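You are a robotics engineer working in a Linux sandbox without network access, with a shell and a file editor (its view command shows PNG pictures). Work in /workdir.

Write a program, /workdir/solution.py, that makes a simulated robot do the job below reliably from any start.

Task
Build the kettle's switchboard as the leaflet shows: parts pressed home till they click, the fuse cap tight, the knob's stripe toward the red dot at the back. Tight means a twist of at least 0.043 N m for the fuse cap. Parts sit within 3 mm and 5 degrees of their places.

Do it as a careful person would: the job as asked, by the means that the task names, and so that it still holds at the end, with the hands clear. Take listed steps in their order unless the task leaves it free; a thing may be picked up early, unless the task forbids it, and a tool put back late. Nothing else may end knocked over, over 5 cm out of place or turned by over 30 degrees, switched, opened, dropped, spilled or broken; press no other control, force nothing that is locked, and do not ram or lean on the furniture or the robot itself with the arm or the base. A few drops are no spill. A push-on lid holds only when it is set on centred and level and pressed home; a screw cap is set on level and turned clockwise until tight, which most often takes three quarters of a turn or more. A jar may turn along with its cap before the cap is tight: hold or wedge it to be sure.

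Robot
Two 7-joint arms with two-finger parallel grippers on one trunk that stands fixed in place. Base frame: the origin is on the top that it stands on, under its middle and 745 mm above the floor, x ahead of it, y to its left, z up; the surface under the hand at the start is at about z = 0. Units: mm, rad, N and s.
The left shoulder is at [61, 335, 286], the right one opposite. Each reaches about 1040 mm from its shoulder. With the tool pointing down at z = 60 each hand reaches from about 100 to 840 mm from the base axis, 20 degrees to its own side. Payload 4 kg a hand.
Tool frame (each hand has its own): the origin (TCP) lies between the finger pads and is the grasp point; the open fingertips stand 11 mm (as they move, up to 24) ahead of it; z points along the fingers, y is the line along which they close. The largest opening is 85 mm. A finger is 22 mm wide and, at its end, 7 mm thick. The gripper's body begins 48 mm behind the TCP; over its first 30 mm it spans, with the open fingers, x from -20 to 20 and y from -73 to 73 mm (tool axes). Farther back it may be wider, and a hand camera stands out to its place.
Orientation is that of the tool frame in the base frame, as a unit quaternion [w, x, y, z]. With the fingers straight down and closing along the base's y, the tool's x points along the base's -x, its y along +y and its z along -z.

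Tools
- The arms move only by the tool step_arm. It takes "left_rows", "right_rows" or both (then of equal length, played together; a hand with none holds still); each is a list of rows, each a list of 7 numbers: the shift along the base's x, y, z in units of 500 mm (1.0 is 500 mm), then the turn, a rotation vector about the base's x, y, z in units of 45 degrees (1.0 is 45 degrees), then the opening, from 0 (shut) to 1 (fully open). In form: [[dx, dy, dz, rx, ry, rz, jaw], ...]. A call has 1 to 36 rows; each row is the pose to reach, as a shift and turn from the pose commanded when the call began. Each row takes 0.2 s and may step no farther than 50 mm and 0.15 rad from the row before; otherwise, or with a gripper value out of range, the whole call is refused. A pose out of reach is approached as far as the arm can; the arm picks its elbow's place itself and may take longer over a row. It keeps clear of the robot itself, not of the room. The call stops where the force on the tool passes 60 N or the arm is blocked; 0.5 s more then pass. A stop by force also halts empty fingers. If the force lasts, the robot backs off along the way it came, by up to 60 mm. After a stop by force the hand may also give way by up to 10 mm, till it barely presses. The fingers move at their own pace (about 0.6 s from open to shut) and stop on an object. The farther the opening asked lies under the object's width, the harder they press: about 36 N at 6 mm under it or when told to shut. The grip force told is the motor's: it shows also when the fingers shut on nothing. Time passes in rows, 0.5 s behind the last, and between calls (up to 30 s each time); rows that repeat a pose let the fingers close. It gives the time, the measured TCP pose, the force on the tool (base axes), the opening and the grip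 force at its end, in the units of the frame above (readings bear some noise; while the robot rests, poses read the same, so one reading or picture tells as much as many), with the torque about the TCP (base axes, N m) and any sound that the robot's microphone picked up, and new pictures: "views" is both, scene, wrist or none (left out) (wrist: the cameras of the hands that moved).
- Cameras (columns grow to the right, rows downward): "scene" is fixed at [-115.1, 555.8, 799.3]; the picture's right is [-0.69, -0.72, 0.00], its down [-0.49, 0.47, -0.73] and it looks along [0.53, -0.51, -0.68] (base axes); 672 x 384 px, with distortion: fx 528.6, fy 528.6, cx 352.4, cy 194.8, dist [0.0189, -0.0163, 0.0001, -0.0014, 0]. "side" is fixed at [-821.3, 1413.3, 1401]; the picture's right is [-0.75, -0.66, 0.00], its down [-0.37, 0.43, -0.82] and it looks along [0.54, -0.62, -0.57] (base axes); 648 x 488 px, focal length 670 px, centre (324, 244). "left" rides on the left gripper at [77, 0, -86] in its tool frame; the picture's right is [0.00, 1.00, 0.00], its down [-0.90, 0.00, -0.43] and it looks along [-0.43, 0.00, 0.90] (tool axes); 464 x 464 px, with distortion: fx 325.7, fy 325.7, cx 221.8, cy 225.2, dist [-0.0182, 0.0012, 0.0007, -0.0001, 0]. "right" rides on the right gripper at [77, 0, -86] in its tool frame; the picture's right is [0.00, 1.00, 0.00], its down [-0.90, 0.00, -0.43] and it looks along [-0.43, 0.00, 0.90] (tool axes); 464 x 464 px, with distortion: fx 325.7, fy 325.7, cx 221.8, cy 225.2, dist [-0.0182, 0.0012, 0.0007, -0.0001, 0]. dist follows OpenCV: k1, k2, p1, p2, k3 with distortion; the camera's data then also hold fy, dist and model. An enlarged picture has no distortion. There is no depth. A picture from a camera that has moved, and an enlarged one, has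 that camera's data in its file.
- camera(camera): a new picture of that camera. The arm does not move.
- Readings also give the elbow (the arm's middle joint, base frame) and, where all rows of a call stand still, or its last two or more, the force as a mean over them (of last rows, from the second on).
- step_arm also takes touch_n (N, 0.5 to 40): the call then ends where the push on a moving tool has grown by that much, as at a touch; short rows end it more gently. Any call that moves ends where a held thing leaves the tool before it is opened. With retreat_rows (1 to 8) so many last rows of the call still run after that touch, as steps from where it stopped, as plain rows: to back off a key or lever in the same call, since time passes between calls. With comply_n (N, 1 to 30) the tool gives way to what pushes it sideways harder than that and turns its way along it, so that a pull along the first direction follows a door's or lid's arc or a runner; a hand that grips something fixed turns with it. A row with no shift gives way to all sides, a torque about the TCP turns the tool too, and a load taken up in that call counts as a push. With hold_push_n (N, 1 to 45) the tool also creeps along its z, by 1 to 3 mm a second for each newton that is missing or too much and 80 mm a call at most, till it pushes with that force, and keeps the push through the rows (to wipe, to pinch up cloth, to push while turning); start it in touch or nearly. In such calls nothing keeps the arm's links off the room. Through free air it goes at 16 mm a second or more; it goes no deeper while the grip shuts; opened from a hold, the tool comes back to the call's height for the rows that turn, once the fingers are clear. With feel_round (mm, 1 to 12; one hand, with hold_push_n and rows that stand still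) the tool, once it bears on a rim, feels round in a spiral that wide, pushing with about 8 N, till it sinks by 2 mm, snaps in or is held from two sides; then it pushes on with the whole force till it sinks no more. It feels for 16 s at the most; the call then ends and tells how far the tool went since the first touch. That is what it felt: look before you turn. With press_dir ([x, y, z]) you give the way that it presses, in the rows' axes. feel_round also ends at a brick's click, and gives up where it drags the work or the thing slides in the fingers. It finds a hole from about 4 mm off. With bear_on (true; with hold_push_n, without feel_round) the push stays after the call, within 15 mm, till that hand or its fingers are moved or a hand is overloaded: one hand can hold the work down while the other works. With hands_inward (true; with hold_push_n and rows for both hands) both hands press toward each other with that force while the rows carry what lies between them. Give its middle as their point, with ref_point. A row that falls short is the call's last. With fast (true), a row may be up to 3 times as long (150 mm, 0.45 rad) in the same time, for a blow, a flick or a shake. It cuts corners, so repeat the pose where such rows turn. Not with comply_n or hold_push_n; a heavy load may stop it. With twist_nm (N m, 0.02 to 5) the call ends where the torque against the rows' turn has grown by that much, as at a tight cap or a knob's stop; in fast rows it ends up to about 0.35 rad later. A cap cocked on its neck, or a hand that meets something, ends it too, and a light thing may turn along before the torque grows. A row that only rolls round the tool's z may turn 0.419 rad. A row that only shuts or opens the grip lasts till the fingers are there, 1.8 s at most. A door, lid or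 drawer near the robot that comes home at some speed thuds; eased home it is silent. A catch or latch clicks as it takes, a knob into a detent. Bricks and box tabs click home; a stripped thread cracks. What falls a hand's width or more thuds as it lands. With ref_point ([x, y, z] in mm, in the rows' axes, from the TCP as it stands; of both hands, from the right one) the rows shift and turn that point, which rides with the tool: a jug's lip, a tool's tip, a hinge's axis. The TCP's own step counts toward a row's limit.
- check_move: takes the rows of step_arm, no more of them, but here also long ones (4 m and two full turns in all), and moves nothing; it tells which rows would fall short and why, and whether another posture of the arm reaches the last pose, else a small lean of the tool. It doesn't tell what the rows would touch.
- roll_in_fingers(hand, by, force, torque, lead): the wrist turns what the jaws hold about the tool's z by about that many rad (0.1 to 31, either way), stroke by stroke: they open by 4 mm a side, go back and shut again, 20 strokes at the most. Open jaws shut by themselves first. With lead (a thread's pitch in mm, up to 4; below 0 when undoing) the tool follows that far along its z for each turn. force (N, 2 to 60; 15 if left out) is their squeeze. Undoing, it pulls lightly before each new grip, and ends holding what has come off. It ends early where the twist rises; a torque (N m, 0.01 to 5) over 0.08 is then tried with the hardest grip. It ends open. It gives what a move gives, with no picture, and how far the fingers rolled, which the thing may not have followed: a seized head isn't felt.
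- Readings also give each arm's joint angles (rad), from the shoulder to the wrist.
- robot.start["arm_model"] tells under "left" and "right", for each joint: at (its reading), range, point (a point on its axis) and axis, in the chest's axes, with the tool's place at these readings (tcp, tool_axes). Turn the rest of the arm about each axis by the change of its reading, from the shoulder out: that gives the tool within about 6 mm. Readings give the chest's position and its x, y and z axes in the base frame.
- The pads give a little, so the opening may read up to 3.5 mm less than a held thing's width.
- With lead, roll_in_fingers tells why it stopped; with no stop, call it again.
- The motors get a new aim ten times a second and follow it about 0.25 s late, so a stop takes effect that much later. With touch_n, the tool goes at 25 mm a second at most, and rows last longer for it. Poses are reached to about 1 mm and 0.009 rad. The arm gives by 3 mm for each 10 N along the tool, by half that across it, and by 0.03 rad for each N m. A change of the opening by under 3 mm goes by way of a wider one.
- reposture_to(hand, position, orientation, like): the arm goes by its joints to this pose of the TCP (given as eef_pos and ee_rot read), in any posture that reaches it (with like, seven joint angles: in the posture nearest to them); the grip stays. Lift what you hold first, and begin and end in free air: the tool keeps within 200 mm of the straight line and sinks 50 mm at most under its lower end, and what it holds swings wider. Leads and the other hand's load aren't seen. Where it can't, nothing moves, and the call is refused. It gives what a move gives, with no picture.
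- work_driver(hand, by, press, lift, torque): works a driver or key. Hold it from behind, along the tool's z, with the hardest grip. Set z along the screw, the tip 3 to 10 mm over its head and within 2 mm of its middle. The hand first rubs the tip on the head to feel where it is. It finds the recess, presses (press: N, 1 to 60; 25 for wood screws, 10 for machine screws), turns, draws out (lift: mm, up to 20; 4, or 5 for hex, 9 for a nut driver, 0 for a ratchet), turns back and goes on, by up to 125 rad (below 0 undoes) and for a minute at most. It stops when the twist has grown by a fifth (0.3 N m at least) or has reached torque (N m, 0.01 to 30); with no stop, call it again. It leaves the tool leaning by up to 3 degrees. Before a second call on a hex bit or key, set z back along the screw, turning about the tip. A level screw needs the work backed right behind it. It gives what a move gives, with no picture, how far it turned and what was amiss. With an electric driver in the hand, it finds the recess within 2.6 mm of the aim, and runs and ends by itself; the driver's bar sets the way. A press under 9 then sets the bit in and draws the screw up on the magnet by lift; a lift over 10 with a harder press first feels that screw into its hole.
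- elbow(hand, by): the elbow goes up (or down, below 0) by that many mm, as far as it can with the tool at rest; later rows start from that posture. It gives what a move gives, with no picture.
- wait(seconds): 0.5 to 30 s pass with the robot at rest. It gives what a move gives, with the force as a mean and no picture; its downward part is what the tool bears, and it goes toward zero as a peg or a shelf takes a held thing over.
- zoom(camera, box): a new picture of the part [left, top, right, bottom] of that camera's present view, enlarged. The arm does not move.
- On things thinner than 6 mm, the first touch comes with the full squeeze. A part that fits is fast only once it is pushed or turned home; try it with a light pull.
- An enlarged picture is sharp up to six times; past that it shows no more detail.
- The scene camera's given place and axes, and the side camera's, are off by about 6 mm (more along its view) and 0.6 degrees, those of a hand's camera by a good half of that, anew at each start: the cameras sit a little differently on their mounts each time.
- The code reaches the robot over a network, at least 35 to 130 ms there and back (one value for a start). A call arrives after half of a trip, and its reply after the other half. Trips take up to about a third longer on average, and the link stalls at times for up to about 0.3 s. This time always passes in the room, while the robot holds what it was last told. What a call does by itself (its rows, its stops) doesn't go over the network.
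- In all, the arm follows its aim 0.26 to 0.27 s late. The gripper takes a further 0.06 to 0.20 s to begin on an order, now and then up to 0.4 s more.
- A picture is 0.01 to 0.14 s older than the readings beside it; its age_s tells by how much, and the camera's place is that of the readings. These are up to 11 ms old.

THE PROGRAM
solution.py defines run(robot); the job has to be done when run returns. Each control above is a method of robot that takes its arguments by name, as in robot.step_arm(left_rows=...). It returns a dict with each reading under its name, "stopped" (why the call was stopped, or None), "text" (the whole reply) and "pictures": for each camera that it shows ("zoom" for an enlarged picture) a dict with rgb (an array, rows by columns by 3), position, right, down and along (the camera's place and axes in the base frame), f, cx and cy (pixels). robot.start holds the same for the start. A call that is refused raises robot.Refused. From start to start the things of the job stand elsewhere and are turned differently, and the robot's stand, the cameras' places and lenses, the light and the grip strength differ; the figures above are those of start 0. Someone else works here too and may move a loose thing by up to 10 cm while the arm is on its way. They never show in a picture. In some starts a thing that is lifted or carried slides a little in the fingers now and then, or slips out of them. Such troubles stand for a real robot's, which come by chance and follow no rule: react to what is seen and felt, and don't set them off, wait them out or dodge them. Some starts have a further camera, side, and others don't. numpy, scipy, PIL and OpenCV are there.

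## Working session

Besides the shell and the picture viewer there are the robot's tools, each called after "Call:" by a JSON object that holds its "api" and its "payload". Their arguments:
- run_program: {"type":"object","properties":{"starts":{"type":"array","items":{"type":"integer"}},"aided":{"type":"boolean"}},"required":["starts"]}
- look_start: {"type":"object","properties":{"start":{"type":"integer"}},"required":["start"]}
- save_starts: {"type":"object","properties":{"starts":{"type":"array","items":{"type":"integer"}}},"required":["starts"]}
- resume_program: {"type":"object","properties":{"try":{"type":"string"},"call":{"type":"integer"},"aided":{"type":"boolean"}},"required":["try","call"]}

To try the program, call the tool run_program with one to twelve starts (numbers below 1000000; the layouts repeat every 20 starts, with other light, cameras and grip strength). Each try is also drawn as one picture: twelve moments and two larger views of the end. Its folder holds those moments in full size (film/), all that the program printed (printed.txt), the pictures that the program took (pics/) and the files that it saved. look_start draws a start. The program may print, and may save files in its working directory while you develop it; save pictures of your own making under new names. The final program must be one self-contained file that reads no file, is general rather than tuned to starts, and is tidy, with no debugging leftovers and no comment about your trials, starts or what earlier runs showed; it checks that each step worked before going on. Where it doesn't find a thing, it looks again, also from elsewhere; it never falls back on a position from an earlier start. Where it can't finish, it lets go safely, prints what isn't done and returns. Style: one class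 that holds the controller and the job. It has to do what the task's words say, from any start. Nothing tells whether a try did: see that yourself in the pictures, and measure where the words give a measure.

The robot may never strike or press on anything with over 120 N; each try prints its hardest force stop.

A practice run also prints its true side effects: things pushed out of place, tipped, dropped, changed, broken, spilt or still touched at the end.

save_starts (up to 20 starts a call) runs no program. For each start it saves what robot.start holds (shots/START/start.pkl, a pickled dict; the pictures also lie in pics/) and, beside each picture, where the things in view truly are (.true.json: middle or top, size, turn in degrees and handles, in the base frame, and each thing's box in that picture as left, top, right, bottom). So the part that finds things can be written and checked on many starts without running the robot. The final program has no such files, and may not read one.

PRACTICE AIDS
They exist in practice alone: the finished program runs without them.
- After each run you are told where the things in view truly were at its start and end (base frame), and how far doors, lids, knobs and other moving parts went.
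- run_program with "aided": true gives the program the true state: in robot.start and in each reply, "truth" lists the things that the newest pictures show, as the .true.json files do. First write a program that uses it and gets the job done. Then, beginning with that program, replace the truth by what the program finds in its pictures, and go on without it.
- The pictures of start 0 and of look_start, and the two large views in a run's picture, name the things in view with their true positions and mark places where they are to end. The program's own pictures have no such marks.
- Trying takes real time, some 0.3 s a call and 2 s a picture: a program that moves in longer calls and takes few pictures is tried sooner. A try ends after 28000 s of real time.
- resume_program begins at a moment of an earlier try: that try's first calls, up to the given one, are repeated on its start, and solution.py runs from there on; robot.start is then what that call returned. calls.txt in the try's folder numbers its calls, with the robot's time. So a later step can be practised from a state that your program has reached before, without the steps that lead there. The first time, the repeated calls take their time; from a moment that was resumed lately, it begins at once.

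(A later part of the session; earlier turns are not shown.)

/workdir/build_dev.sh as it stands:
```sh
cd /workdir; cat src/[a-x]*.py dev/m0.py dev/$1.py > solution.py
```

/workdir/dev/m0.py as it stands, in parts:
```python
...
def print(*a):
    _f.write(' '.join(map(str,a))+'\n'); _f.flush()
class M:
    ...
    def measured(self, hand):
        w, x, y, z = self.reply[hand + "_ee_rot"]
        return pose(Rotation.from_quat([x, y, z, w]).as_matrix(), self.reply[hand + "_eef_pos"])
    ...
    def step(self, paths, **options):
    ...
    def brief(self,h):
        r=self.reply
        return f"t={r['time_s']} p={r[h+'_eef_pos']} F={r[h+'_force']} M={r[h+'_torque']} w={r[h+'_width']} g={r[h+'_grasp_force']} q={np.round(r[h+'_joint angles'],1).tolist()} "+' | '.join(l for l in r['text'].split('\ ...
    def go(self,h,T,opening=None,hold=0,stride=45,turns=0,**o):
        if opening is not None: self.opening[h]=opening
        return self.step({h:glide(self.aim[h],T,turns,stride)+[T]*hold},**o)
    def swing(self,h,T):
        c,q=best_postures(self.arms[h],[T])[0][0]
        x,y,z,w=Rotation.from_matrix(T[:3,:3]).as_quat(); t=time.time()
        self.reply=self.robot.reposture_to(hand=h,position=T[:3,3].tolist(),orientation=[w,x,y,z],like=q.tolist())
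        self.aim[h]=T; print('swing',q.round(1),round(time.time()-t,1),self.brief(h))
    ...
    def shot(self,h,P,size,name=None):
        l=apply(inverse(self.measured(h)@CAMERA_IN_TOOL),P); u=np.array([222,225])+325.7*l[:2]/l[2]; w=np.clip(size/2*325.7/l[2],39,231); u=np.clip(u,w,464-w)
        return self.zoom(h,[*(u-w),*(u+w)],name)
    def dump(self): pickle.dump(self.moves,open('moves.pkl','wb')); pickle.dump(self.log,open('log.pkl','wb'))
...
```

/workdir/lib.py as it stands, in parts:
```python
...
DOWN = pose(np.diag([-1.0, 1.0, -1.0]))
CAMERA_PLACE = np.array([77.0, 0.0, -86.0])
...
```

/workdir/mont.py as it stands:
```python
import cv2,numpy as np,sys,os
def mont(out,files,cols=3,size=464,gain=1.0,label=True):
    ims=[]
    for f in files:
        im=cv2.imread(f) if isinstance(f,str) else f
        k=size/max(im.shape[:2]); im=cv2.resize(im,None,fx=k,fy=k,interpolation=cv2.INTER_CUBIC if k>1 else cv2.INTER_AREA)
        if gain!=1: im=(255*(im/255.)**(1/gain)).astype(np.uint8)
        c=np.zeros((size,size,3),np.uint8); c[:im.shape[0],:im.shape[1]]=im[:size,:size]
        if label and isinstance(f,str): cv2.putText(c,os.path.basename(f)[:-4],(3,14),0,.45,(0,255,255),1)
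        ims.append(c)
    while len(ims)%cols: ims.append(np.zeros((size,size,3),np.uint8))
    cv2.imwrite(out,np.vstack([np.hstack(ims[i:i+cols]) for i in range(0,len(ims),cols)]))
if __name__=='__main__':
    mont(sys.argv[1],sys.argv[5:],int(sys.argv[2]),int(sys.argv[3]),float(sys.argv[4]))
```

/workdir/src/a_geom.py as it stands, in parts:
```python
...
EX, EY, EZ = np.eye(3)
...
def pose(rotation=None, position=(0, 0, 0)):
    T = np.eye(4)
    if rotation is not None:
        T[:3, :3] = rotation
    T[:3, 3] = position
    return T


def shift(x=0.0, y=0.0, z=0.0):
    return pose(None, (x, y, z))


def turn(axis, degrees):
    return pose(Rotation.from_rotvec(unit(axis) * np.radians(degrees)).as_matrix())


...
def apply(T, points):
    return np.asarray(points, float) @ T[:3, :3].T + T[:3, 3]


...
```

```bash
cd /workdir; sed -e 's/ q=\[[^]]*\]//' runs/010_start0/log.txt | grep -E '=====|snap|force on|name|feel|out of|since' | sed -e 's/; the commanded pose.*//' -e 's/ M=\[[^]]*\]//'| cut -c1-260; tail -3 runs/010_start0/calls.txt
```

```text
===== fuse holder
left 6.2 t=29.1 p=[380.2, 90.1, 89.9] F=[1.1, -1.1, -2.2] w=40.1 g=35.8 stopped in row 7 (left hand): the force on the tool changed by as much as was asked
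left 22.5 t=37.2 p=[380.0, 90.2, 84.8] F=[0.8, -0.2, -0.2] w=40.1 g=35.7 the left tool went since the first touch: [0.2, -0.2, -4.5] | heard: snap | stopped in row 3 (left hand): it sank and bears again, or is held from two sides
===== three-pin socket
left 11.7 t=63.7 p=[380.3, 12.2, 86.4] F=[1.9, -0.9, -2.3] w=39.9 g=35.6 heard: snap | stopped in row 7 (left hand): the force on the tool changed by as much as was asked
left 49.1 t=74.1 p=[379.7, 13.5, 85.7] F=[0.6, 1.3, 0.2] w=39.9 g=35.7 the left tool went since the first touch: [-0.5, 1.1, -0.5] | stopped in row 3 (left hand): it sank and bears again, or is held from two sides
===== two-pin socket
left 7.4 t=97.8 p=[379.9, -55.3, 87.0] F=[0.1, -0.3, 1.2] w=40.0 g=35.4 heard: snap | stopped in row 7 (left hand): the force on the tool changed by as much as was asked
left 57.0 t=115.0 p=[380.4, -56.0, 86.3] F=[-8.2, 3.2, 8.6] w=40.4 g=35.9 the left tool went since the first touch: [0.5, -0.9, -0.8]
===== pilot lamp
left 4.2 t=134.3 p=[380.2, 68.5, 89.8] F=[1.4, -0.9, -3.9] w=40.0 g=36.2 stopped in row 7 (left hand): the force on the tool changed by as much as was asked
left 8.8 t=137.2 p=[380.1, 68.4, 84.5] F=[0.0, 0.8, 0.9] w=40.0 g=35.8 the left tool went since the first touch: [0.1, -0.1, -4.6] | heard: snap | stopped in row 3 (left hand): it sank and bears again, or is held from two sides
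===== red switch
right 3.4 t=155.8 p=[380.3, 46.0, 107.0] F=[0.4, -0.6, 0.1] w=39.9 g=35.3 stopped in row 3 (right hand): the force on the tool changed by as much as was asked
right 20.5 t=162.7 p=[379.7, 43.6, 91.0] F=[1.1, 2.4, 0.7] w=39.9 g=35.4 the right tool went since the first touch: [-0.9, -2.6, -15.5] | stopped in row 3 (right hand): it sank and bears again, or is held from two sides
===== white switch
right 6.0 t=191.3 p=[380.6, -22.2, 91.9] F=[0.6, -0.1, 0.0] w=40.1 g=36.0 stopped in row 7 (right hand): the force on the tool changed by as much as was asked
right 22.4 t=198.4 p=[380.5, -22.4, 85.6] F=[-0.9, -1.0, 0.1] w=40.1 g=36.0 the right tool went since the first touch: [-0.1, -0.1, -5.9] | heard: snap, pop | stopped in row 3 (right hand): it sank and bears again, or is held from two sides
===== timer unit
right 6.6 t=221.0 p=[380.2, -99.4, 86.3] F=[0.7, 0.1, -0.7] w=39.9 g=35.1 heard: snap | stopped in row 7 (right hand): the force on the tool changed by as much as was asked
right 50.1 t=238.3 p=[378.6, -99.7, 85.7] F=[0.0, 2.4, 3.0] w=39.9 g=36.0 the right tool went since the first touch: [-1.5, -0.3, -0.9]
84 248.4 s reposture_to
85 252.6 s reposture_to
86 252.8 s zoom
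```

View /workdir/runs/010_start0/modules.png

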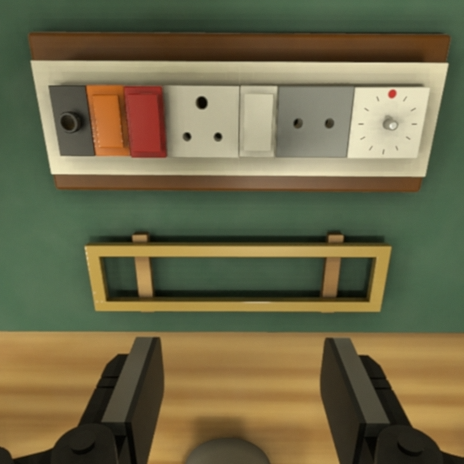

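```bash
cd /workdir; grep -A12 '===== white' runs/010_start0/log.txt | sed -e 's/ q=\[[^]]*\]//' | cut -c1-330; cat > dev/e7.py <<'EOF'

def tip(w): return float(np.interp(w,[0,10,25,40,50,60,70,85],[24.2,24.4,23.9,22.5,21,18.9,16.4,11]))
def hand(x,y,z,yaw): return shift(x,y,z)@turn(EZ,yaw)@DOWN
def run(robot):
    m=M(robot)
    try: job(m,robot)
    finally: m.dump()
park={'left':hand(350,400,250,180),'right':hand(350,-400,250,180)}
def sides(m,h,nm,size=60,dz=30):
    o='right' if h=='left' else 'left'; sg=1 if h=='left' else -1
    P=np.array([300,0,200.-dz]); 
    m.swing(h,hand(300,0,200,90*sg))
    R=turn(EZ,90*sg)@turn(EY,-65)@DOWN
    m.swing(o,pose(R[:3,:3],P+[0,-sg*240,0]-R[:3,:3]@CAMERA_PLACE))
    m.shot(o,P,size,nm+'_side0')
    m.go(h,hand(300,0,200,180),hold=1); m.shot(o,P,size,nm+'_side1')
    m.go(h,shift(300,0,200)@turn(EX,-sg*60)@turn(EZ,150*sg)@DOWN,hold=1); m.shot(o,apply(m.aim[h],[0,0,dz]),size,nm+'_side2')
    m.go(h,hand(300,0,200,180))
    m.swing(o,park[o])
def tr(m,*names):
    print([(t['name'],t['centre'],t['yaw'],t['tilt'],t['foot_top_z'],{k:v for k,v in t.items() if k not in('name','centre','size','yaw','tilt','foot_top_z','box')}) for t in m.log[-1]['truth'] if t['name'] in names])
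def job(m,robot):
    cx,cy=379.3,-10
    h='left'
    m.opening[h]=22
    m.swing(h,hand(cx,45.6,130,90)); m.go(h,hand(cx,45.6,108,90),hold=3)
    m.go(h,hand(cx,45.6,90,90),stride=2,touch_n=20)
    m.go(h,hand(cx,45.6,150,90)); m.shot(h,[cx,20,70],120,'red'); tr(m,'red switch','white switch')
    print('===== frame')
    m.opening[h]=78
    m.go(h,hand(255,-10,150,90),hold=1); m.shot(h,[255,-10,28],300,'frame_pre')
    gz=tip(60)+7
    m.go(h,hand(255,-10,28-7+tip(60),90),stride=30); m.go(h,m.aim[h],opening=0,hold=1)
    m.go(h,hand(255,-10,150,90),stride=30,hold=1); m.shot(h,[255,-10,135],300,'frame_held'); tr(m,'cover frame')
    m.go(h,hand(cx,cy,150,90),stride=30)
    m.go(h,hand(cx,cy,70+9+3-7+tip(60),90),stride=30,hold=1); m.shot(h,[cx,cy,70],300,'frame_over'); tr(m,'cover frame')
    m.go(h,hand(cx,cy,59+9-3-7+tip(60),90),stride=2,touch_n=5); m.shot(h,[cx,cy,70],300,'frame_in'); tr(m,'cover frame')
    m.go(h,hand(cx,cy,59+9-5-7+tip(60),90),stride=1,touch_n=12); m.shot(h,[cx,cy,70],300,'frame_in2'); tr(m,'cover frame')
    m.go(h,hand(cx,cy,59+9-9-7+tip(60),90),stride=1,touch_n=25); m.shot(h,[cx,cy,70],300,'frame_in3'); tr(m,'cover frame')
    m.go(h,m.aim[h],opening=78,hold=1); m.go(h,hand(cx,cy,170,90),hold=1); m.shot(h,[cx,cy,70],300,'frame_done'); tr(m,'cover frame')
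    print('===== fuse')
    m.opening[h]=25
    m.swing(h,hand(435,300,120,135)); m.go(h,hand(435,300,44-9+24.3,135),stride=25,hold=1); m.go(h,m.aim[h],opening=0,hold=1)
    m.go(h,hand(435,300,150,135),stride=25,hold=1); m.shot(h,apply(m.aim[h],[0,0,30]),60,'fuse_held'); tr(m,'fuse')
    sides(m,h,'fuse')
    fy=90.8
    m.swing(h,hand(cx,fy,160,135)); m.go(h,hand(cx,fy,77+2+26+24.3,135),stride=25,hold=1); m.shot(h,[cx,fy,85],60,'fuse_over'); tr(m,'fuse','fuse holder')
    ok=m.go(h,hand(cx,fy,77+2+24.3,135),stride=2,touch_n=3); m.shot(h,[cx,fy,85],60,'fuse_in'); tr(m,'fuse')
    if not ok:
        m.step({h:[m.aim[h]]*3},hold_push_n=4,feel_round=2); m.aim[h]=m.measured(h)
    m.go(h,m.aim[h],opening=25,hold=1); m.go(h,hand(cx,fy,140,135),hold=1); m.shot(h,[cx,fy,77],60,'fuse_done'); tr(m,'fuse')
    print('===== cap')
    m.opening[h]=36
    m.swing(h,hand(418,328,120,135)); m.go(h,hand(418,328,30-11+24,135),stride=25,hold=1); m.go(h,m.aim[h],opening=0,hold=1)
    m.go(h,hand(418,328,150,135),stride=25,hold=1); m.shot(h,apply(m.aim[h],[0,0,25]),60,'cap_held'); tr(m,'fuse cap')
    sides(m,h,'cap',50,25)
    m.swing(h,hand(cx,fy,160,180)); m.go(h,hand(cx,fy,90+10+24,180),stride=25,hold=1); m.shot(h,[cx,fy,85],60,'cap_over'); tr(m,'fuse cap','fuse','fuse holder')
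EOF
sh build_dev.sh e7
```

```text
===== white switch
swing [ 1.3  0.7  0.   1.3 -0.   1.1 -1.9] 10.1 t=173.5 p=[198.1, 206.3, 150.5] F=[-0.6, 0.2, 0.4] M=[0.01, -0.01, 0.0] w=50.0 g=0.0 
right 1.7 t=174.7 p=[198.2, 206.3, 150.4] F=[-0.2, 0.1, -0.1] M=[0.02, 0.0, -0.01] w=54.8 g=0.1 
right 1.4 t=176.0 p=[198.5, 208.1, 55.6] F=[-0.5, 0.2, 0.5] M=[-0.01, -0.01, -0.03] w=54.8 g=0.1 
right 3.1 t=178.0 p=[198.4, 207.9, 56.0] F=[0.6, 0.0, -0.4] M=[0.04, -0.04, 0.02] w=40.1 g=35.3 
right 2.7 t=179.4 p=[197.9, 205.6, 167.8] F=[-0.3, -0.8, -0.5] M=[0.01, 0.02, 0.01] w=40.1 g=36.3 
swing [ 0.7  0.5 -0.1  1.8  0.1  0.9  0.7] 16.2 t=188.0 p=[380.0, -22.0, 150.4] F=[0.5, -0.8, -0.4] M=[0.05, -0.01, 0.03] w=40.1 g=35.7 
right 3.7 t=189.3 p=[381.2, -23.1, 107.6] F=[0.0, -0.1, 0.7] M=[0.01, 0.01, 0.01] w=40.1 g=35.1 
right 6.0 t=191.3 p=[380.6, -22.2, 91.9] F=[0.6, -0.1, 0.0] M=[-0.08, 0.02, -0.02] w=40.1 g=36.0 stopped in row 7 (right hand): the force on the tool changed by as much as was asked; the commanded pose now lies on the row's line, as far along as the tool got
right 22.4 t=198.4 p=[380.5, -22.4, 85.6] F=[-0.9, -1.0, 0.1] M=[0.03, -0.05, 0.01] w=40.1 g=36.0 the right tool went since the first touch: [-0.1, -0.1, -5.9] | heard: snap, pop | stopped in row 3 (right hand): it sank and bears again, or is held from two sides; the commanded pose is now the measured one
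right 3.7 t=199.6 p=[380.6, -22.3, 85.5] F=[0.0, 0.2, -0.3] M=[0.01, -0.02, -0.02] w=50.0 g=0.0 
right 1.8 t=200.8 p=[380.5, -20.4, 151.0] F=[-0.1, -0.4, 0.9] M=[0.0, -0.01, 0.01] w=50.0 g=0.1 
===== timer unit
```

Call:
{"api": "resume_program", "payload": {"try": "010_start0", "call": 86, "aided": true}}

```text
start 0: the program ran to its end; ended at 325 s after 62 calls; force stops 0; side effects: sb fuse cap is still touched; picture: runs/011_start0/film.png
truly, at the start (base frame, mm): fuse middle [435.0, 300.0, 27.0], turned -90.0 degrees; fuse holder middle [531.0, 170.0, 19.0], turned -51.0 degrees; pilot lamp middle [224.0, -214.0, 26.0], turned -64.0 degrees; red switch middle [342.0, -228.0, 26.0], turned 14.0 degrees; three-pin socket middle [489.0, 315.0, 25.0], turned 88.0 degrees; white switch middle [198.0, 206.0, 26.0], turned -34.0 degrees; two-pin socket middle [483.0, 385.0, 16.0], turned 70.0 degrees; timer unit middle [443.0, -255.0, 30.0], turned 48.0 degrees; cover frame middle [255.0, -10.0, 24.0], turned -90.0 degrees; fuse cap middle [418.0, 328.0, 20.0], turned -97.0 degrees; timer knob middle [283.0, -394.0, 9.0], turned -89.0 degrees; night light middle [476.0, -362.0, 34.0], turned -108.0 degrees; switchboard case middle [380.0, -10.0, 34.0], turned -90.0 degrees; green work board middle [340.0, -10.0, 14.0], turned -90.0 degrees; leaflet middle [610.0, -110.0, 133.0], turned -90.0 degrees
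truly, at the end (base frame, mm): fuse middle [379.0, 91.0, 70.0], turned -90.0 degrees; fuse holder middle [380.0, 91.0, 58.0], turned -91.0 degrees; pilot lamp middle [380.0, 68.0, 56.0], turned -90.0 degrees; red switch middle [379.0, 46.0, 56.0], turned 89.0 degrees; three-pin socket middle [379.0, 12.0, 55.0], turned -91.0 degrees; two-pin socket middle [378.0, -55.0, 55.0], turned -91.0 degrees; timer unit middle [377.0, -100.0, 60.0], turned -91.0 degrees; cover frame middle [379.0, -10.0, 69.0], turned -91.0 degrees; fuse cap middle [379.0, 91.0, 100.0], turned -52.0 degrees; timer knob middle [283.0, -394.0, 9.0], turned -89.0 degrees; night light middle [476.0, -362.0, 34.0], turned -108.0 degrees; switchboard case middle [378.0, -10.0, 34.0], turned -91.0 degrees; green work board middle [340.0, -10.0, 14.0], turned -90.0 degrees; leaflet middle [610.0, -111.0, 133.0], turned -90.0 degrees
```

```bash
cd /workdir/runs/011_start0; sed -e 's/ q=\[[^]]*\]//' -e 's/; the commanded pose.*//' log.txt | grep -v ^swing | cut -c1-300;  python3 ../../mont.py /tmp/m.png 5 300 1.3 red.png frame_{pre,held,over,in,in3,done}.png fuse_{held,side0,side1,over,in,done}.png cap_{held,side0,side1,side2,over}.png
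```

```text
left 1.2 t=224.4 p=[380.4, 44.8, 107.1] F=[0.1, 0.0, 0.2] M=[0.04, 0.01, 0.01] w=22.0 g=0.0 
left 4.5 t=227.1 p=[379.9, 45.5, 96.6] F=[-2.3, 1.2, 15.3] M=[0.06, 0.07, 0.03] w=22.4 g=1.1 heard: snap
left 1.7 t=228.2 p=[378.1, 45.1, 150.6] F=[0.3, -0.1, 0.3] M=[-0.03, 0.02, 0.03] w=21.8 g=0.0 
[('red switch', [379.0, 46.0, 56.0], 89.0, 0, [39.0, 73.0], {}), ('white switch', [378.0, -22.0, 56.0], 90.0, 0, [39.0, 73.0], {})]
===== frame
left 2.4 t=230.0 p=[253.1, -11.8, 149.0] F=[0.5, -0.5, -0.8] M=[0.0, 0.02, -0.02] w=78.4 g=0.1 
left 1.6 t=231.6 p=[254.1, -8.1, 39.3] F=[-0.7, -0.3, 0.3] M=[0.0, -0.01, 0.0] w=78.4 g=0.0 
left 4.7 t=233.6 p=[254.4, -8.1, 39.7] F=[-0.3, -0.4, -1.1] M=[0.0, -0.02, 0.02] w=59.9 g=35.8 
left 3.9 t=235.3 p=[255.5, -9.2, 151.4] F=[-0.3, 0.0, -0.1] M=[0.02, -0.04, 0.0] w=59.9 g=36.1 
[('cover frame', [255.0, -11.0, 135.0], -90.0, 0, [131.0, 140.0], {})]
left 2.3 t=237.1 p=[380.8, -9.6, 150.3] F=[-1.3, -0.8, -0.9] M=[0.03, -0.03, 0.0] w=59.9 g=35.9 
left 3.2 t=238.4 p=[380.4, -10.5, 95.6] F=[0.3, -0.9, -0.1] M=[0.01, 0.02, -0.01] w=59.9 g=35.7 
[('cover frame', [380.0, -12.0, 79.0], -90.0, 0, [75.0, 84.0], {})]
left 4.5 t=240.2 p=[379.7, -10.0, 90.8] F=[0.4, 0.8, 0.8] M=[-0.01, 0.0, 0.01] w=59.9 g=35.7 stopped in row 5 (left hand): the force on the tool changed by as much as was asked
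[('cover frame', [380.0, -11.0, 75.0], -90.0, 0, [70.0, 79.0], {})]
left 7.3 t=242.6 p=[379.7, -10.0, 90.6] F=[-0.6, -0.5, 1.9] M=[-0.02, 0.06, 0.01] w=59.9 g=35.3 stopped in row 8 (left hand): the force on the tool changed by as much as was asked
[('cover frame', [380.0, -11.0, 75.0], -90.0, 0, [70.0, 79.0], {})]
left 13.5 t=246.3 p=[379.5, -9.7, 89.7] F=[0.2, 0.6, 0.4] M=[0.0, 0.01, -0.01] w=59.9 g=36.3 stopped in row 15 (left hand): the force on the tool changed by as much as was asked
[('cover frame', [380.0, -11.0, 74.0], -90.0, 1, [69.0, 79.0], {})]
left 3.2 t=247.9 p=[378.9, -10.4, 89.8] F=[-0.4, 0.7, -0.4] M=[-0.01, 0.02, 0.01] w=77.8 g=0.0 
left 1.8 t=249.2 p=[378.0, -11.7, 171.2] F=[0.3, 0.4, 0.3] M=[0.01, 0.02, 0.01] w=77.8 g=0.0 
[('cover frame', [379.0, -10.0, 69.0], -91.0, 11, [59.0, 80.0], {})]
===== fuse
left 3.0 t=253.1 p=[435.9, 301.0, 58.6] F=[-0.4, 0.7, 0.2] M=[0.0, -0.02, -0.02] w=24.7 g=0.0 
left 3.0 t=254.4 p=[435.8, 300.8, 58.8] F=[0.3, -0.3, -0.3] M=[-0.04, 0.01, -0.01] w=5.9 g=34.5 
left 3.4 t=256.1 p=[435.9, 300.0, 150.7] F=[-0.3, -0.2, -0.4] M=[-0.01, 0.0, -0.02] w=5.9 g=34.8 
[('fuse', [436.0, 300.0, 118.0], -90.0, 1, [101.0, 136.0], {})]
left 5.0 t=266.9 p=[300.0, 0.8, 199.7] F=[-0.6, 0.0, -0.4] M=[0.04, -0.02, -0.01] w=5.9 g=34.6 
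left 6.9 t=270.8 p=[299.8, 0.7, 199.4] F=[-0.6, -0.6, 0.2] M=[-0.02, -0.05, -0.02] w=5.9 g=34.7 
left 7.7 t=274.6 p=[300.1, -0.4, 199.8] F=[-0.2, 0.6, -0.9] M=[-0.05, 0.0, 0.02] w=5.9 g=34.5 
left 3.0 t=283.8 p=[379.0, 91.9, 129.8] F=[0.0, -0.2, 0.2] M=[0.0, 0.01, 0.03] w=5.9 g=34.7 
[('fuse', [379.0, 92.0, 98.0], -90.0, 1, [80.0, 115.0], {}), ('fuse holder', [380.0, 91.0, 58.0], -91.0, 0, [39.0, 77.0], {})]
left 10.0 t=287.5 p=[379.0, 90.7, 103.7] F=[1.6, -1.4, -0.4] M=[0.01, 0.01, 0.01] w=5.9 g=34.6 
[('fuse', [379.0, 91.0, 71.0], -90.0, 0, [54.0, 89.0], {})]
left 3.1 t=289.1 p=[379.3, 90.6, 104.0] F=[0.3, -0.3, 0.0] M=[0.01, 0.01, 0.02] w=24.8 g=0.0 
left 1.8 t=290.1 p=[380.0, 91.5, 141.9] F=[-0.2, -0.4, -0.2] M=[0.01, -0.02, -0.01] w=24.8 g=0.0 
[('fuse', [379.0, 91.0, 70.0], -90.0, 0, [52.0, 87.0], {})]
===== cap
left 2.3 t=294.6 p=[417.3, 327.9, 43.6] F=[0.1, 0.7, -0.5] M=[-0.02, 0.04, -0.03] w=36.3 g=0.1 
left 2.1 t=296.1 p=[418.0, 328.6, 43.4] F=[0.2, 0.8, 0.1] M=[-0.02, 0.02, -0.01] w=19.5 g=35.5 
left 3.4 t=298.0 p=[418.7, 328.5, 149.8] F=[-0.6, 0.2, -0.3] M=[-0.02, -0.01, -0.03] w=19.5 g=35.8 
[('fuse cap', [419.0, 328.0, 126.0], -97.0, 0, [116.0, 137.0], {})]
left 6.2 t=309.0 p=[299.9, -0.0, 200.0] F=[0.0, 0.2, 0.6] M=[0.02, -0.03, -0.01] w=19.5 g=35.8 
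left 7.4 t=313.0 p=[299.8, 0.2, 200.2] F=[-0.6, -0.1, 0.0] M=[0.0, 0.07, 0.02] w=19.5 g=36.1 
left 8.7 t=316.7 p=[300.5, 0.1, 200.4] F=[0.0, -0.1, -0.6] M=[0.03, 0.0, 0.0] w=19.5 g=35.5 
left 2.1 t=324.7 p=[379.3, 91.0, 123.1] F=[-0.3, 0.1, 0.2] M=[0.01, 0.02, 0.03] w=19.5 g=35.2 
[('fuse', [379.0, 91.0, 70.0], -90.0, 0, [52.0, 87.0], {}), ('fuse holder', [380.0, 91.0, 58.0], -91.0, 0, [39.0, 77.0], {}), ('fuse cap', [379.0, 91.0, 100.0], -52.0, 0, [89.0, 110.0], {})]
```

View /tmp/m.png

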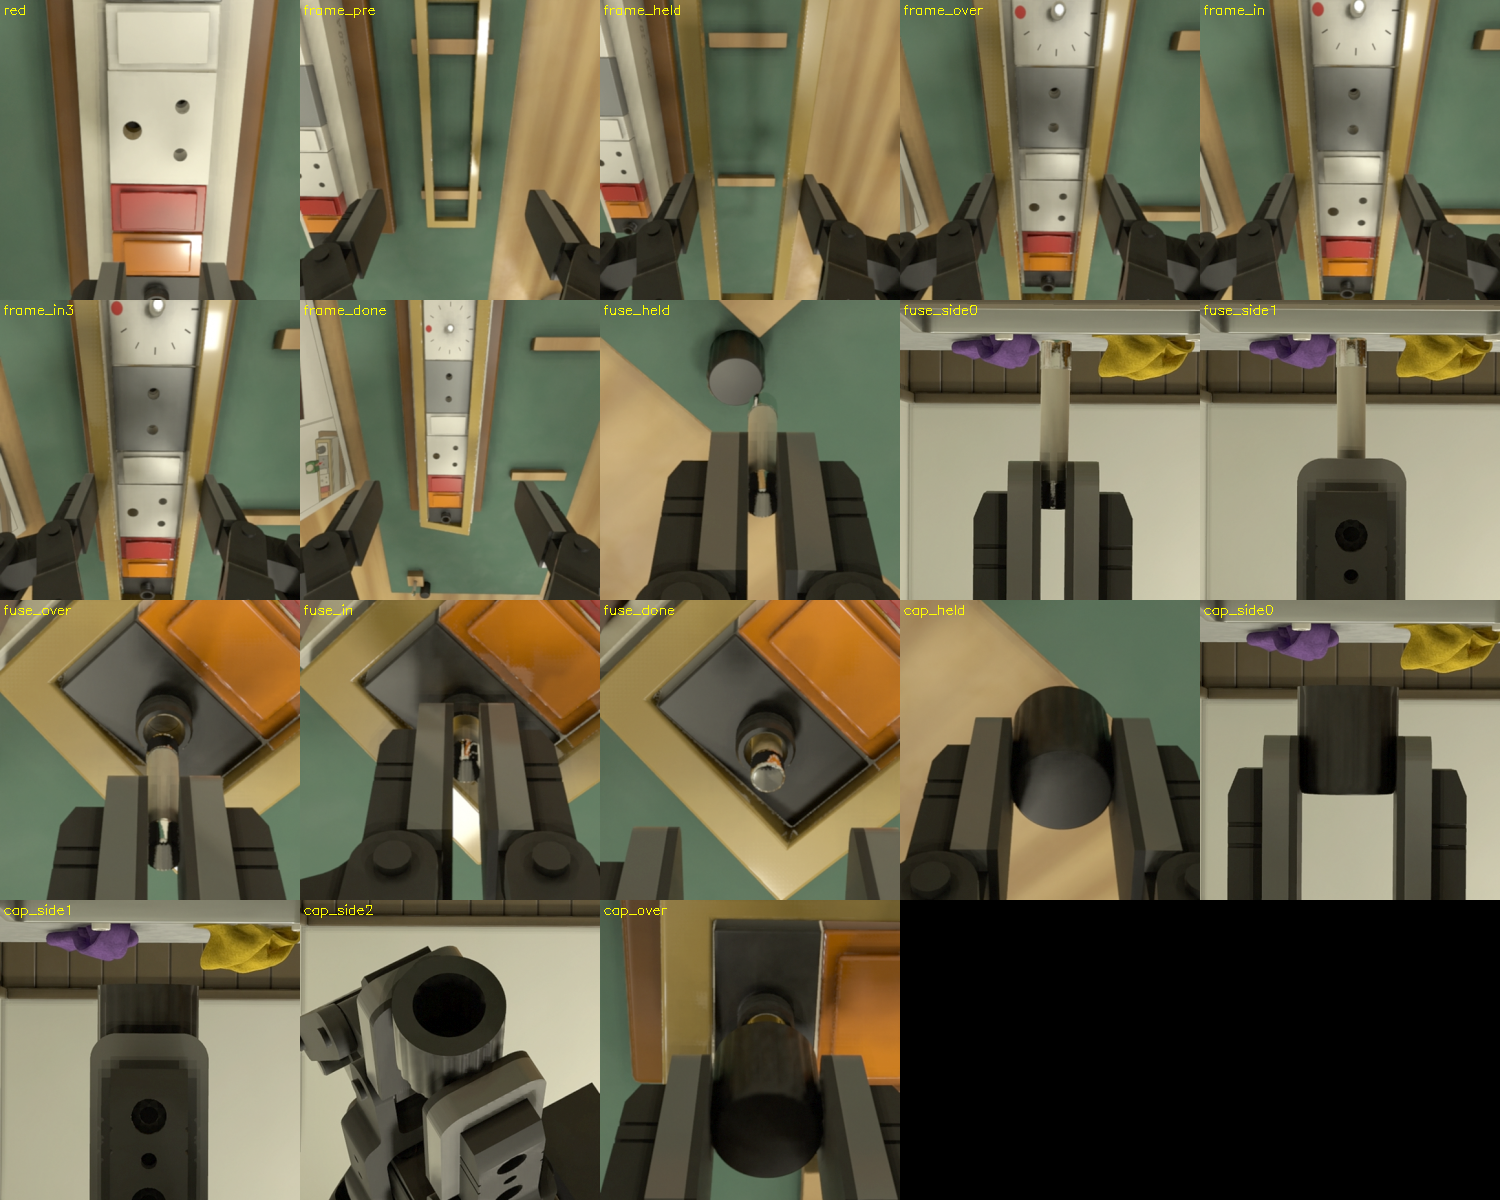

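```bash
cd /workdir; tail -2 runs/011_start0/calls.txt; sed -n '1,/^def job/p' dev/e7.py | head -n -1 > dev/h7.py; cp dev/h7.py dev/e8.py; cat >> dev/e8.py <<'EOF'
def job(m,robot):
    h='left'; fx,fy=379.4,90.9
    m.opening[h]=0
    m.go(h,hand(fx,fy,115,180),stride=3,hold=1)
    m.go(h,hand(fx,fy,100,180),stride=1,touch_n=3); m.shot(h,[fx,fy,85],60,'cap_on'); tr(m,'fuse cap','fuse')
    for k in range(3):
        m.reply=robot.roll_in_fingers(hand=h,by=12,force=15,torque=0.07,lead=1.5); print(m.brief(h)); m.aim[h]=m.measured(h)
        m.shot(h,[fx,fy,85],60,'cap_roll%d'%k); tr(m,'fuse cap','fuse')
        if k==1: break
    m.opening[h]=36
    m.go(h,shift(0,0,60)@m.aim[h],hold=1)
    print('===== knob')
    m.swing(h,park[h]); h='right'; m.opening[h]=40
    m.swing(h,hand(283,-394,120,181)); m.go(h,hand(283,-394,17-7+24,181),stride=25,hold=1); m.go(h,m.aim[h],opening=0,hold=1)
    m.go(h,hand(283,-394,150,181),stride=25,hold=1); m.shot(h,apply(m.aim[h],[0,0,25]),60,'knob_held'); tr(m,'timer knob','timer unit')
    sides(m,h,'knob',50,25)
    tx,ty=377.4,-99.8
    m.swing(h,hand(tx,ty,160,180)); m.go(h,hand(tx,ty,83+10+24,180),stride=25,hold=1); m.shot(h,[tx,ty,85],60,'knob_over'); tr(m,'timer knob','timer unit')
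    for f in (3,6,10,16,25):
        m.go(h,hand(tx,ty,69+10+24-3,180),stride=1.5,touch_n=f); m.shot(h,[tx,ty,85],60,'knob_in%d'%f); tr(m,'timer knob')
    m.go(h,m.aim[h],opening=40,hold=1); m.go(h,hand(tx,ty,160,180),hold=1); m.shot(h,[tx,ty,85],60,'knob_done'); tr(m,'timer knob')
    print('===== night light')
    m.opening[h]=55
    m.swing(h,hand(476,-362,130,-108)); m.go(h,hand(476,-362,34+22.8,-108),stride=25,hold=1); m.go(h,m.aim[h],opening=0,hold=1)
    m.go(h,hand(476,-362,150,-108),stride=25,hold=1); m.shot(h,apply(m.aim[h],[0,0,25]),70,'night_held'); tr(m,'night light')
    sides(m,h,'night',70,25)
    tx,ty=378.2,-55.2
    m.swing(h,hand(tx,ty,170,-91)); m.go(h,hand(tx,ty,72+25+22.8,-91),stride=25,hold=1); m.shot(h,[tx,ty,85],80,'night_over'); tr(m,'night light','two-pin socket')
    for f in (3,6,10,16,25):
        m.go(h,hand(tx,ty,50+25+22.8,-91),stride=1.5,touch_n=f); m.shot(h,[tx,ty,85],80,'night_in%d'%f); tr(m,'night light')
    m.go(h,m.aim[h],opening=55,hold=1); m.go(h,hand(tx,ty,180,-91),hold=1); m.shot(h,[tx,ty,85],100,'night_done'); tr(m,'night light')
EOF
sh build_dev.sh e8
```

```text
147 324.7 s step_arm
148 324.8 s zoom
```

Call:
{"api": "resume_program", "payload": {"try": "011_start0", "call": 148, "aided": true}}

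```text
start 0: the program ran to its end; ended at 502 s after 69 calls; force stops 0; side effects: none; picture: runs/012_start0/film.png
truly, at the start (base frame, mm): fuse middle [435.0, 300.0, 27.0], turned -90.0 degrees; fuse holder middle [531.0, 170.0, 19.0], turned -51.0 degrees; pilot lamp middle [224.0, -214.0, 26.0], turned -64.0 degrees; red switch middle [342.0, -228.0, 26.0], turned 14.0 degrees; three-pin socket middle [489.0, 315.0, 25.0], turned 88.0 degrees; white switch middle [198.0, 206.0, 26.0], turned -34.0 degrees; two-pin socket middle [483.0, 385.0, 16.0], turned 70.0 degrees; timer unit middle [443.0, -255.0, 30.0], turned 48.0 degrees; cover frame middle [255.0, -10.0, 24.0], turned -90.0 degrees; fuse cap middle [418.0, 328.0, 20.0], turned -97.0 degrees; timer knob middle [283.0, -394.0, 9.0], turned -89.0 degrees; night light middle [476.0, -362.0, 34.0], turned -108.0 degrees; switchboard case middle [380.0, -10.0, 34.0], turned -90.0 degrees; green work board middle [340.0, -10.0, 14.0], turned -90.0 degrees; leaflet middle [610.0, -110.0, 133.0], turned -90.0 degrees
truly, at the end (base frame, mm): fuse holder middle [380.0, 91.0, 58.0], turned -91.0 degrees; pilot lamp middle [379.0, 68.0, 56.0], turned -90.0 degrees; red switch middle [379.0, 46.0, 56.0], turned 89.0 degrees; three-pin socket middle [379.0, 12.0, 55.0], turned -91.0 degrees; white switch middle [378.0, -22.0, 56.0], turned 90.0 degrees; two-pin socket middle [378.0, -55.0, 55.0], turned -91.0 degrees; timer unit middle [377.0, -100.0, 60.0], turned -91.0 degrees; cover frame middle [379.0, -10.0, 69.0], turned -91.0 degrees; fuse cap middle [380.0, 91.0, 81.0], turned -49.0 degrees; timer knob middle [377.0, -100.0, 79.0], turned -90.0 degrees; night light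 middle [378.0, -55.0, 80.0], turned -91.0 degrees; switchboard case middle [378.0, -10.0, 34.0], turned -91.0 degrees; green work board middle [340.0, -10.0, 14.0], turned -90.0 degrees; leaflet middle [610.0, -111.0, 133.0], turned -90.0 degrees
```

```bash
cd /workdir/runs/012_start0; sed -e 's/ q=\[[^]]*\]//' -e 's/; the commanded pose.*//' log.txt | grep -v ^swing | cut -c1-400 | grep -vE 'g=[0-9.]+ $';  python3 ../../mont.py /tmp/m.png 5 300 1.4 cap_on.png cap_roll[01].png knob_{held,side0,side1,side2,over,done}.png night_{held,side0,side1,side2,over,done}.png
```

```text
left 6.4 t=328.7 p=[379.1, 90.8, 107.6] F=[0.3, -0.3, -0.4] M=[0.01, -0.02, 0.01] w=19.8 g=36.1 stopped in row 10 (left hand): the force on the tool changed by as much as was asked
[('fuse', [379.0, 91.0, 70.0], -89.0, 0, [52.0, 87.0], {}), ('fuse cap', [380.0, 91.0, 84.0], -53.0, 0, [73.0, 94.0], {})]
t=376.4 p=[380.1, 90.4, 104.8] F=[0.4, -0.3, -0.8] M=[0.04, 0.0, -0.01] w=30.7 g=0.1 fingers rolled: 12.008 | strokes: 5
[('fuse', [379.0, 91.0, 70.0], -89.0, 1, [52.0, 87.0], {}), ('fuse cap', [380.0, 91.0, 81.0], -20.0, 1, [70.0, 92.0], {})]
t=388.4 p=[379.9, 90.5, 104.5] F=[0.5, 1.0, 0.5] M=[-0.02, -0.01, 0.01] w=30.7 g=0.1 fingers rolled: 0.367 | strokes: 2 | stopped: the twist at the wrist rose to the torque asked for
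[('fuse', [379.0, 91.0, 70.0], -89.0, 0, [52.0, 87.0], {}), ('fuse cap', [380.0, 91.0, 81.0], -49.0, 0, [70.0, 91.0], {})]
===== knob
[('timer unit', [377.0, -100.0, 60.0], -91.0, 0, [39.0, 81.0], {}), ('timer knob', [282.0, -396.0, 125.0], -89.0, 1, [116.0, 134.0], {})]
[('timer unit', [377.0, -100.0, 60.0], -91.0, 0, [39.0, 81.0], {}), ('timer knob', [376.0, -101.0, 90.0], -90.0, 1, [82.0, 99.0], {})]
right 5.1 t=437.5 p=[377.9, -99.9, 104.7] F=[0.5, -0.3, -0.5] M=[0.06, 0.0, -0.01] w=25.3 g=35.5 heard: snap | stopped in row 10 (right hand): the force on the tool changed by as much as was asked
[('timer knob', [377.0, -100.0, 79.0], -90.0, 0, [70.0, 88.0], {})]
right 4.6 t=439.3 p=[377.9, -99.5, 104.8] F=[-0.4, -1.0, 1.4] M=[0.05, -0.06, -0.01] w=25.3 g=36.1 heard: pop | stopped in row 4 (right hand): the force on the tool changed by as much as was asked
[('timer knob', [377.0, -100.0, 79.0], -90.0, 1, [70.0, 88.0], {})]
right 5.5 t=441.2 p=[377.8, -99.9, 104.6] F=[-0.3, -0.2, 0.5] M=[0.03, -0.03, 0.02] w=25.3 g=35.8 stopped in row 4 (right hand): the force on the tool changed by as much as was asked
[('timer knob', [377.0, -100.0, 79.0], -90.0, 0, [70.0, 87.0], {})]
[('timer knob', [377.0, -100.0, 79.0], -90.0, 0, [70.0, 87.0], {})]
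[('timer knob', [377.0, -100.0, 79.0], -90.0, 0, [70.0, 87.0], {})]
[('timer knob', [377.0, -100.0, 79.0], -90.0, 0, [70.0, 87.0], {})]
===== night light
[('night light', [476.0, -362.0, 129.0], -108.0, 0, [104.0, 154.0], {})]
[('two-pin socket', [378.0, -55.0, 55.0], -91.0, 0, [39.0, 70.0], {}), ('night light', [377.0, -55.0, 98.0], -91.0, 1, [73.0, 124.0], {})]
right 6.1 t=491.4 p=[377.5, -54.9, 112.7] F=[-0.7, -0.5, 0.1] M=[0.03, 0.01, -0.01] w=33.9 g=35.4 stopped in row 7 (right hand): the force on the tool changed by as much as was asked
[('night light', [378.0, -55.0, 91.0], -91.0, 1, [66.0, 116.0], {})]
right 5.8 t=493.6 p=[377.6, -55.0, 106.7] F=[0.3, 0.4, -0.5] M=[0.0, 0.0, 0.04] w=33.9 g=36.2 stopped in row 7 (right hand): the force on the tool changed by as much as was asked
[('night light', [378.0, -55.0, 85.0], -91.0, 0, [60.0, 110.0], {})]
right 4.9 t=495.5 p=[377.6, -55.4, 105.3] F=[0.3, 0.7, -0.6] M=[0.03, 0.03, 0.02] w=33.9 g=35.5 stopped in row 6 (right hand): the force on the tool changed by as much as was asked
[('night light', [378.0, -55.0, 84.0], -91.0, 0, [58.0, 109.0], {})]
right 4.9 t=497.5 p=[377.8, -55.2, 101.6] F=[-6.0, 0.5, 7.7] M=[-0.01, 0.21, 0.1] w=33.9 g=35.5 heard: snap
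[('night light', [378.0, -55.0, 80.0], -91.0, 0, [55.0, 105.0], {})]
[('night light', [378.0, -55.0, 80.0], -91.0, 0, [54.0, 105.0], {})]
[('night light', [378.0, -55.0, 80.0], -91.0, 0, [54.0, 105.0], {})]
```

View /tmp/m.png

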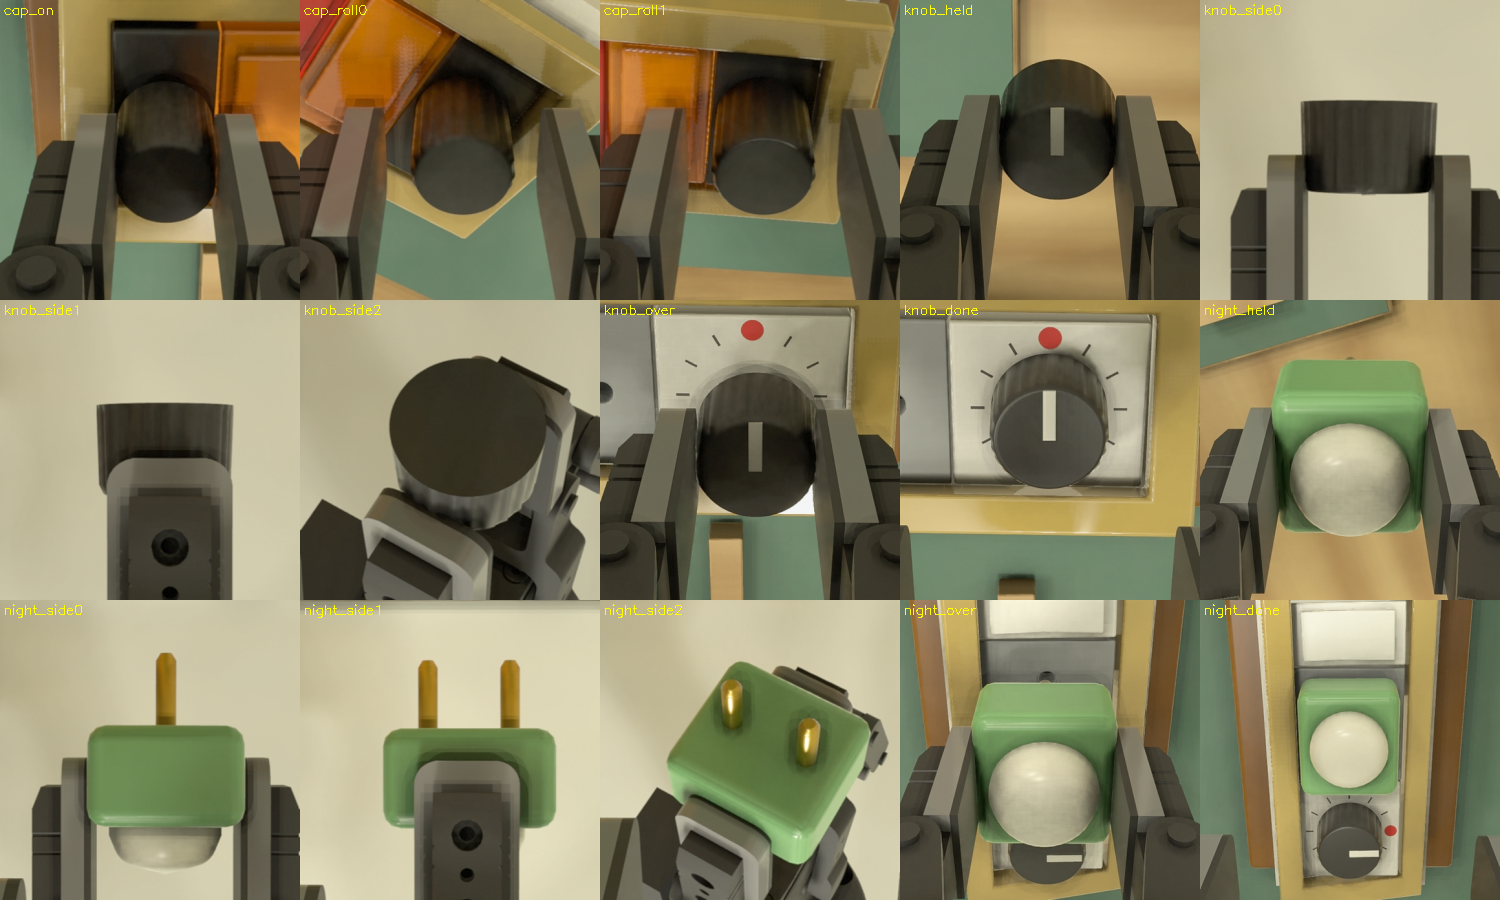

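```bash
cd /workdir; awk '$2>430 && $2<448' runs/012_start0/calls.txt; cp dev/h7.py dev/e9.py; cat >> dev/e9.py <<'EOF'
def job(m,robot):
    h='right'; m.opening[h]=0
    A=m.measured(h); m.aim[h]=A; tx,ty=377.4,-99.8
    m.shot(h,[tx,ty,85],160); tr(m,'timer knob','switchboard case')
    for k in range(8):
        m.go(h,shift(0,0,0.7)@m.aim[h],hold=3); m.shot(h,[tx,ty,85],160); tr(m,'timer knob','switchboard case')
    for k in range(14):
        m.go(h,shift(0,0,-0.7)@m.aim[h],hold=3); m.shot(h,[tx,ty,85],160); tr(m,'timer knob')
    for k in range(10):
        m.go(h,shift(0,0,0.7)@m.aim[h],hold=3); m.shot(h,[tx,ty,85],160); tr(m,'timer knob','switchboard case')
EOF
sh build_dev.sh e9
```

```text
171 430.8 s reposture_to
172 433.3 s reposture_to
173 434.6 s step_arm
174 434.8 s zoom
175 437.5 s step_arm
176 437.6 s zoom
177 439.3 s step_arm
178 439.4 s zoom
179 441.2 s step_arm
180 441.3 s zoom
181 442.8 s step_arm
182 443.0 s zoom
183 443.9 s step_arm
184 444.0 s zoom
185 445.9 s step_arm
186 447.2 s step_arm
187 447.3 s zoom
```

Call:
{"api": "resume_program", "payload": {"try": "012_start0", "call": 176, "aided": true}}

```text
start 0: the program ran to its end; ended at 489 s after 65 calls; force stops 0; side effects: sb knob is still touched; picture: runs/013_start0/film.png
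truly, at the start (base frame, mm): fuse middle [435.0, 300.0, 27.0], turned -90.0 degrees; fuse holder middle [531.0, 170.0, 19.0], turned -51.0 degrees; pilot lamp middle [224.0, -214.0, 26.0], turned -64.0 degrees; red switch middle [342.0, -228.0, 26.0], turned 14.0 degrees; three-pin socket middle [489.0, 315.0, 25.0], turned 88.0 degrees; white switch middle [198.0, 206.0, 26.0], turned -34.0 degrees; two-pin socket middle [483.0, 385.0, 16.0], turned 70.0 degrees; timer unit middle [443.0, -255.0, 30.0], turned 48.0 degrees; cover frame middle [255.0, -10.0, 24.0], turned -90.0 degrees; fuse cap middle [418.0, 328.0, 20.0], turned -97.0 degrees; timer knob middle [283.0, -394.0, 9.0], turned -89.0 degrees; night light middle [476.0, -362.0, 34.0], turned -108.0 degrees; switchboard case middle [380.0, -10.0, 34.0], turned -90.0 degrees; green work board middle [340.0, -10.0, 14.0], turned -90.0 degrees; leaflet middle [610.0, -110.0, 133.0], turned -90.0 degrees
truly, at the end (base frame, mm): fuse holder middle [379.0, 91.0, 58.0], turned -91.0 degrees; pilot lamp middle [379.0, 68.0, 56.0], turned -90.0 degrees; red switch middle [379.0, 46.0, 56.0], turned 89.0 degrees; three-pin socket middle [378.0, 12.0, 55.0], turned -91.0 degrees; white switch middle [377.0, -22.0, 56.0], turned 90.0 degrees; two-pin socket middle [377.0, -55.0, 55.0], turned -91.0 degrees; timer unit middle [376.0, -100.0, 65.0], turned -91.0 degrees; cover frame middle [379.0, -10.0, 72.0], turned -91.0 degrees; fuse cap middle [379.0, 91.0, 81.0], turned -49.0 degrees; timer knob middle [376.0, -100.0, 84.0], turned -90.0 degrees; night light middle [476.0, -362.0, 34.0], turned -108.0 degrees; switchboard case middle [378.0, -10.0, 34.0], turned -91.0 degrees; green work board middle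 [340.0, -10.0, 14.0], turned -90.0 degrees; leaflet middle [610.0, -111.0, 133.0], turned -90.0 degrees
```

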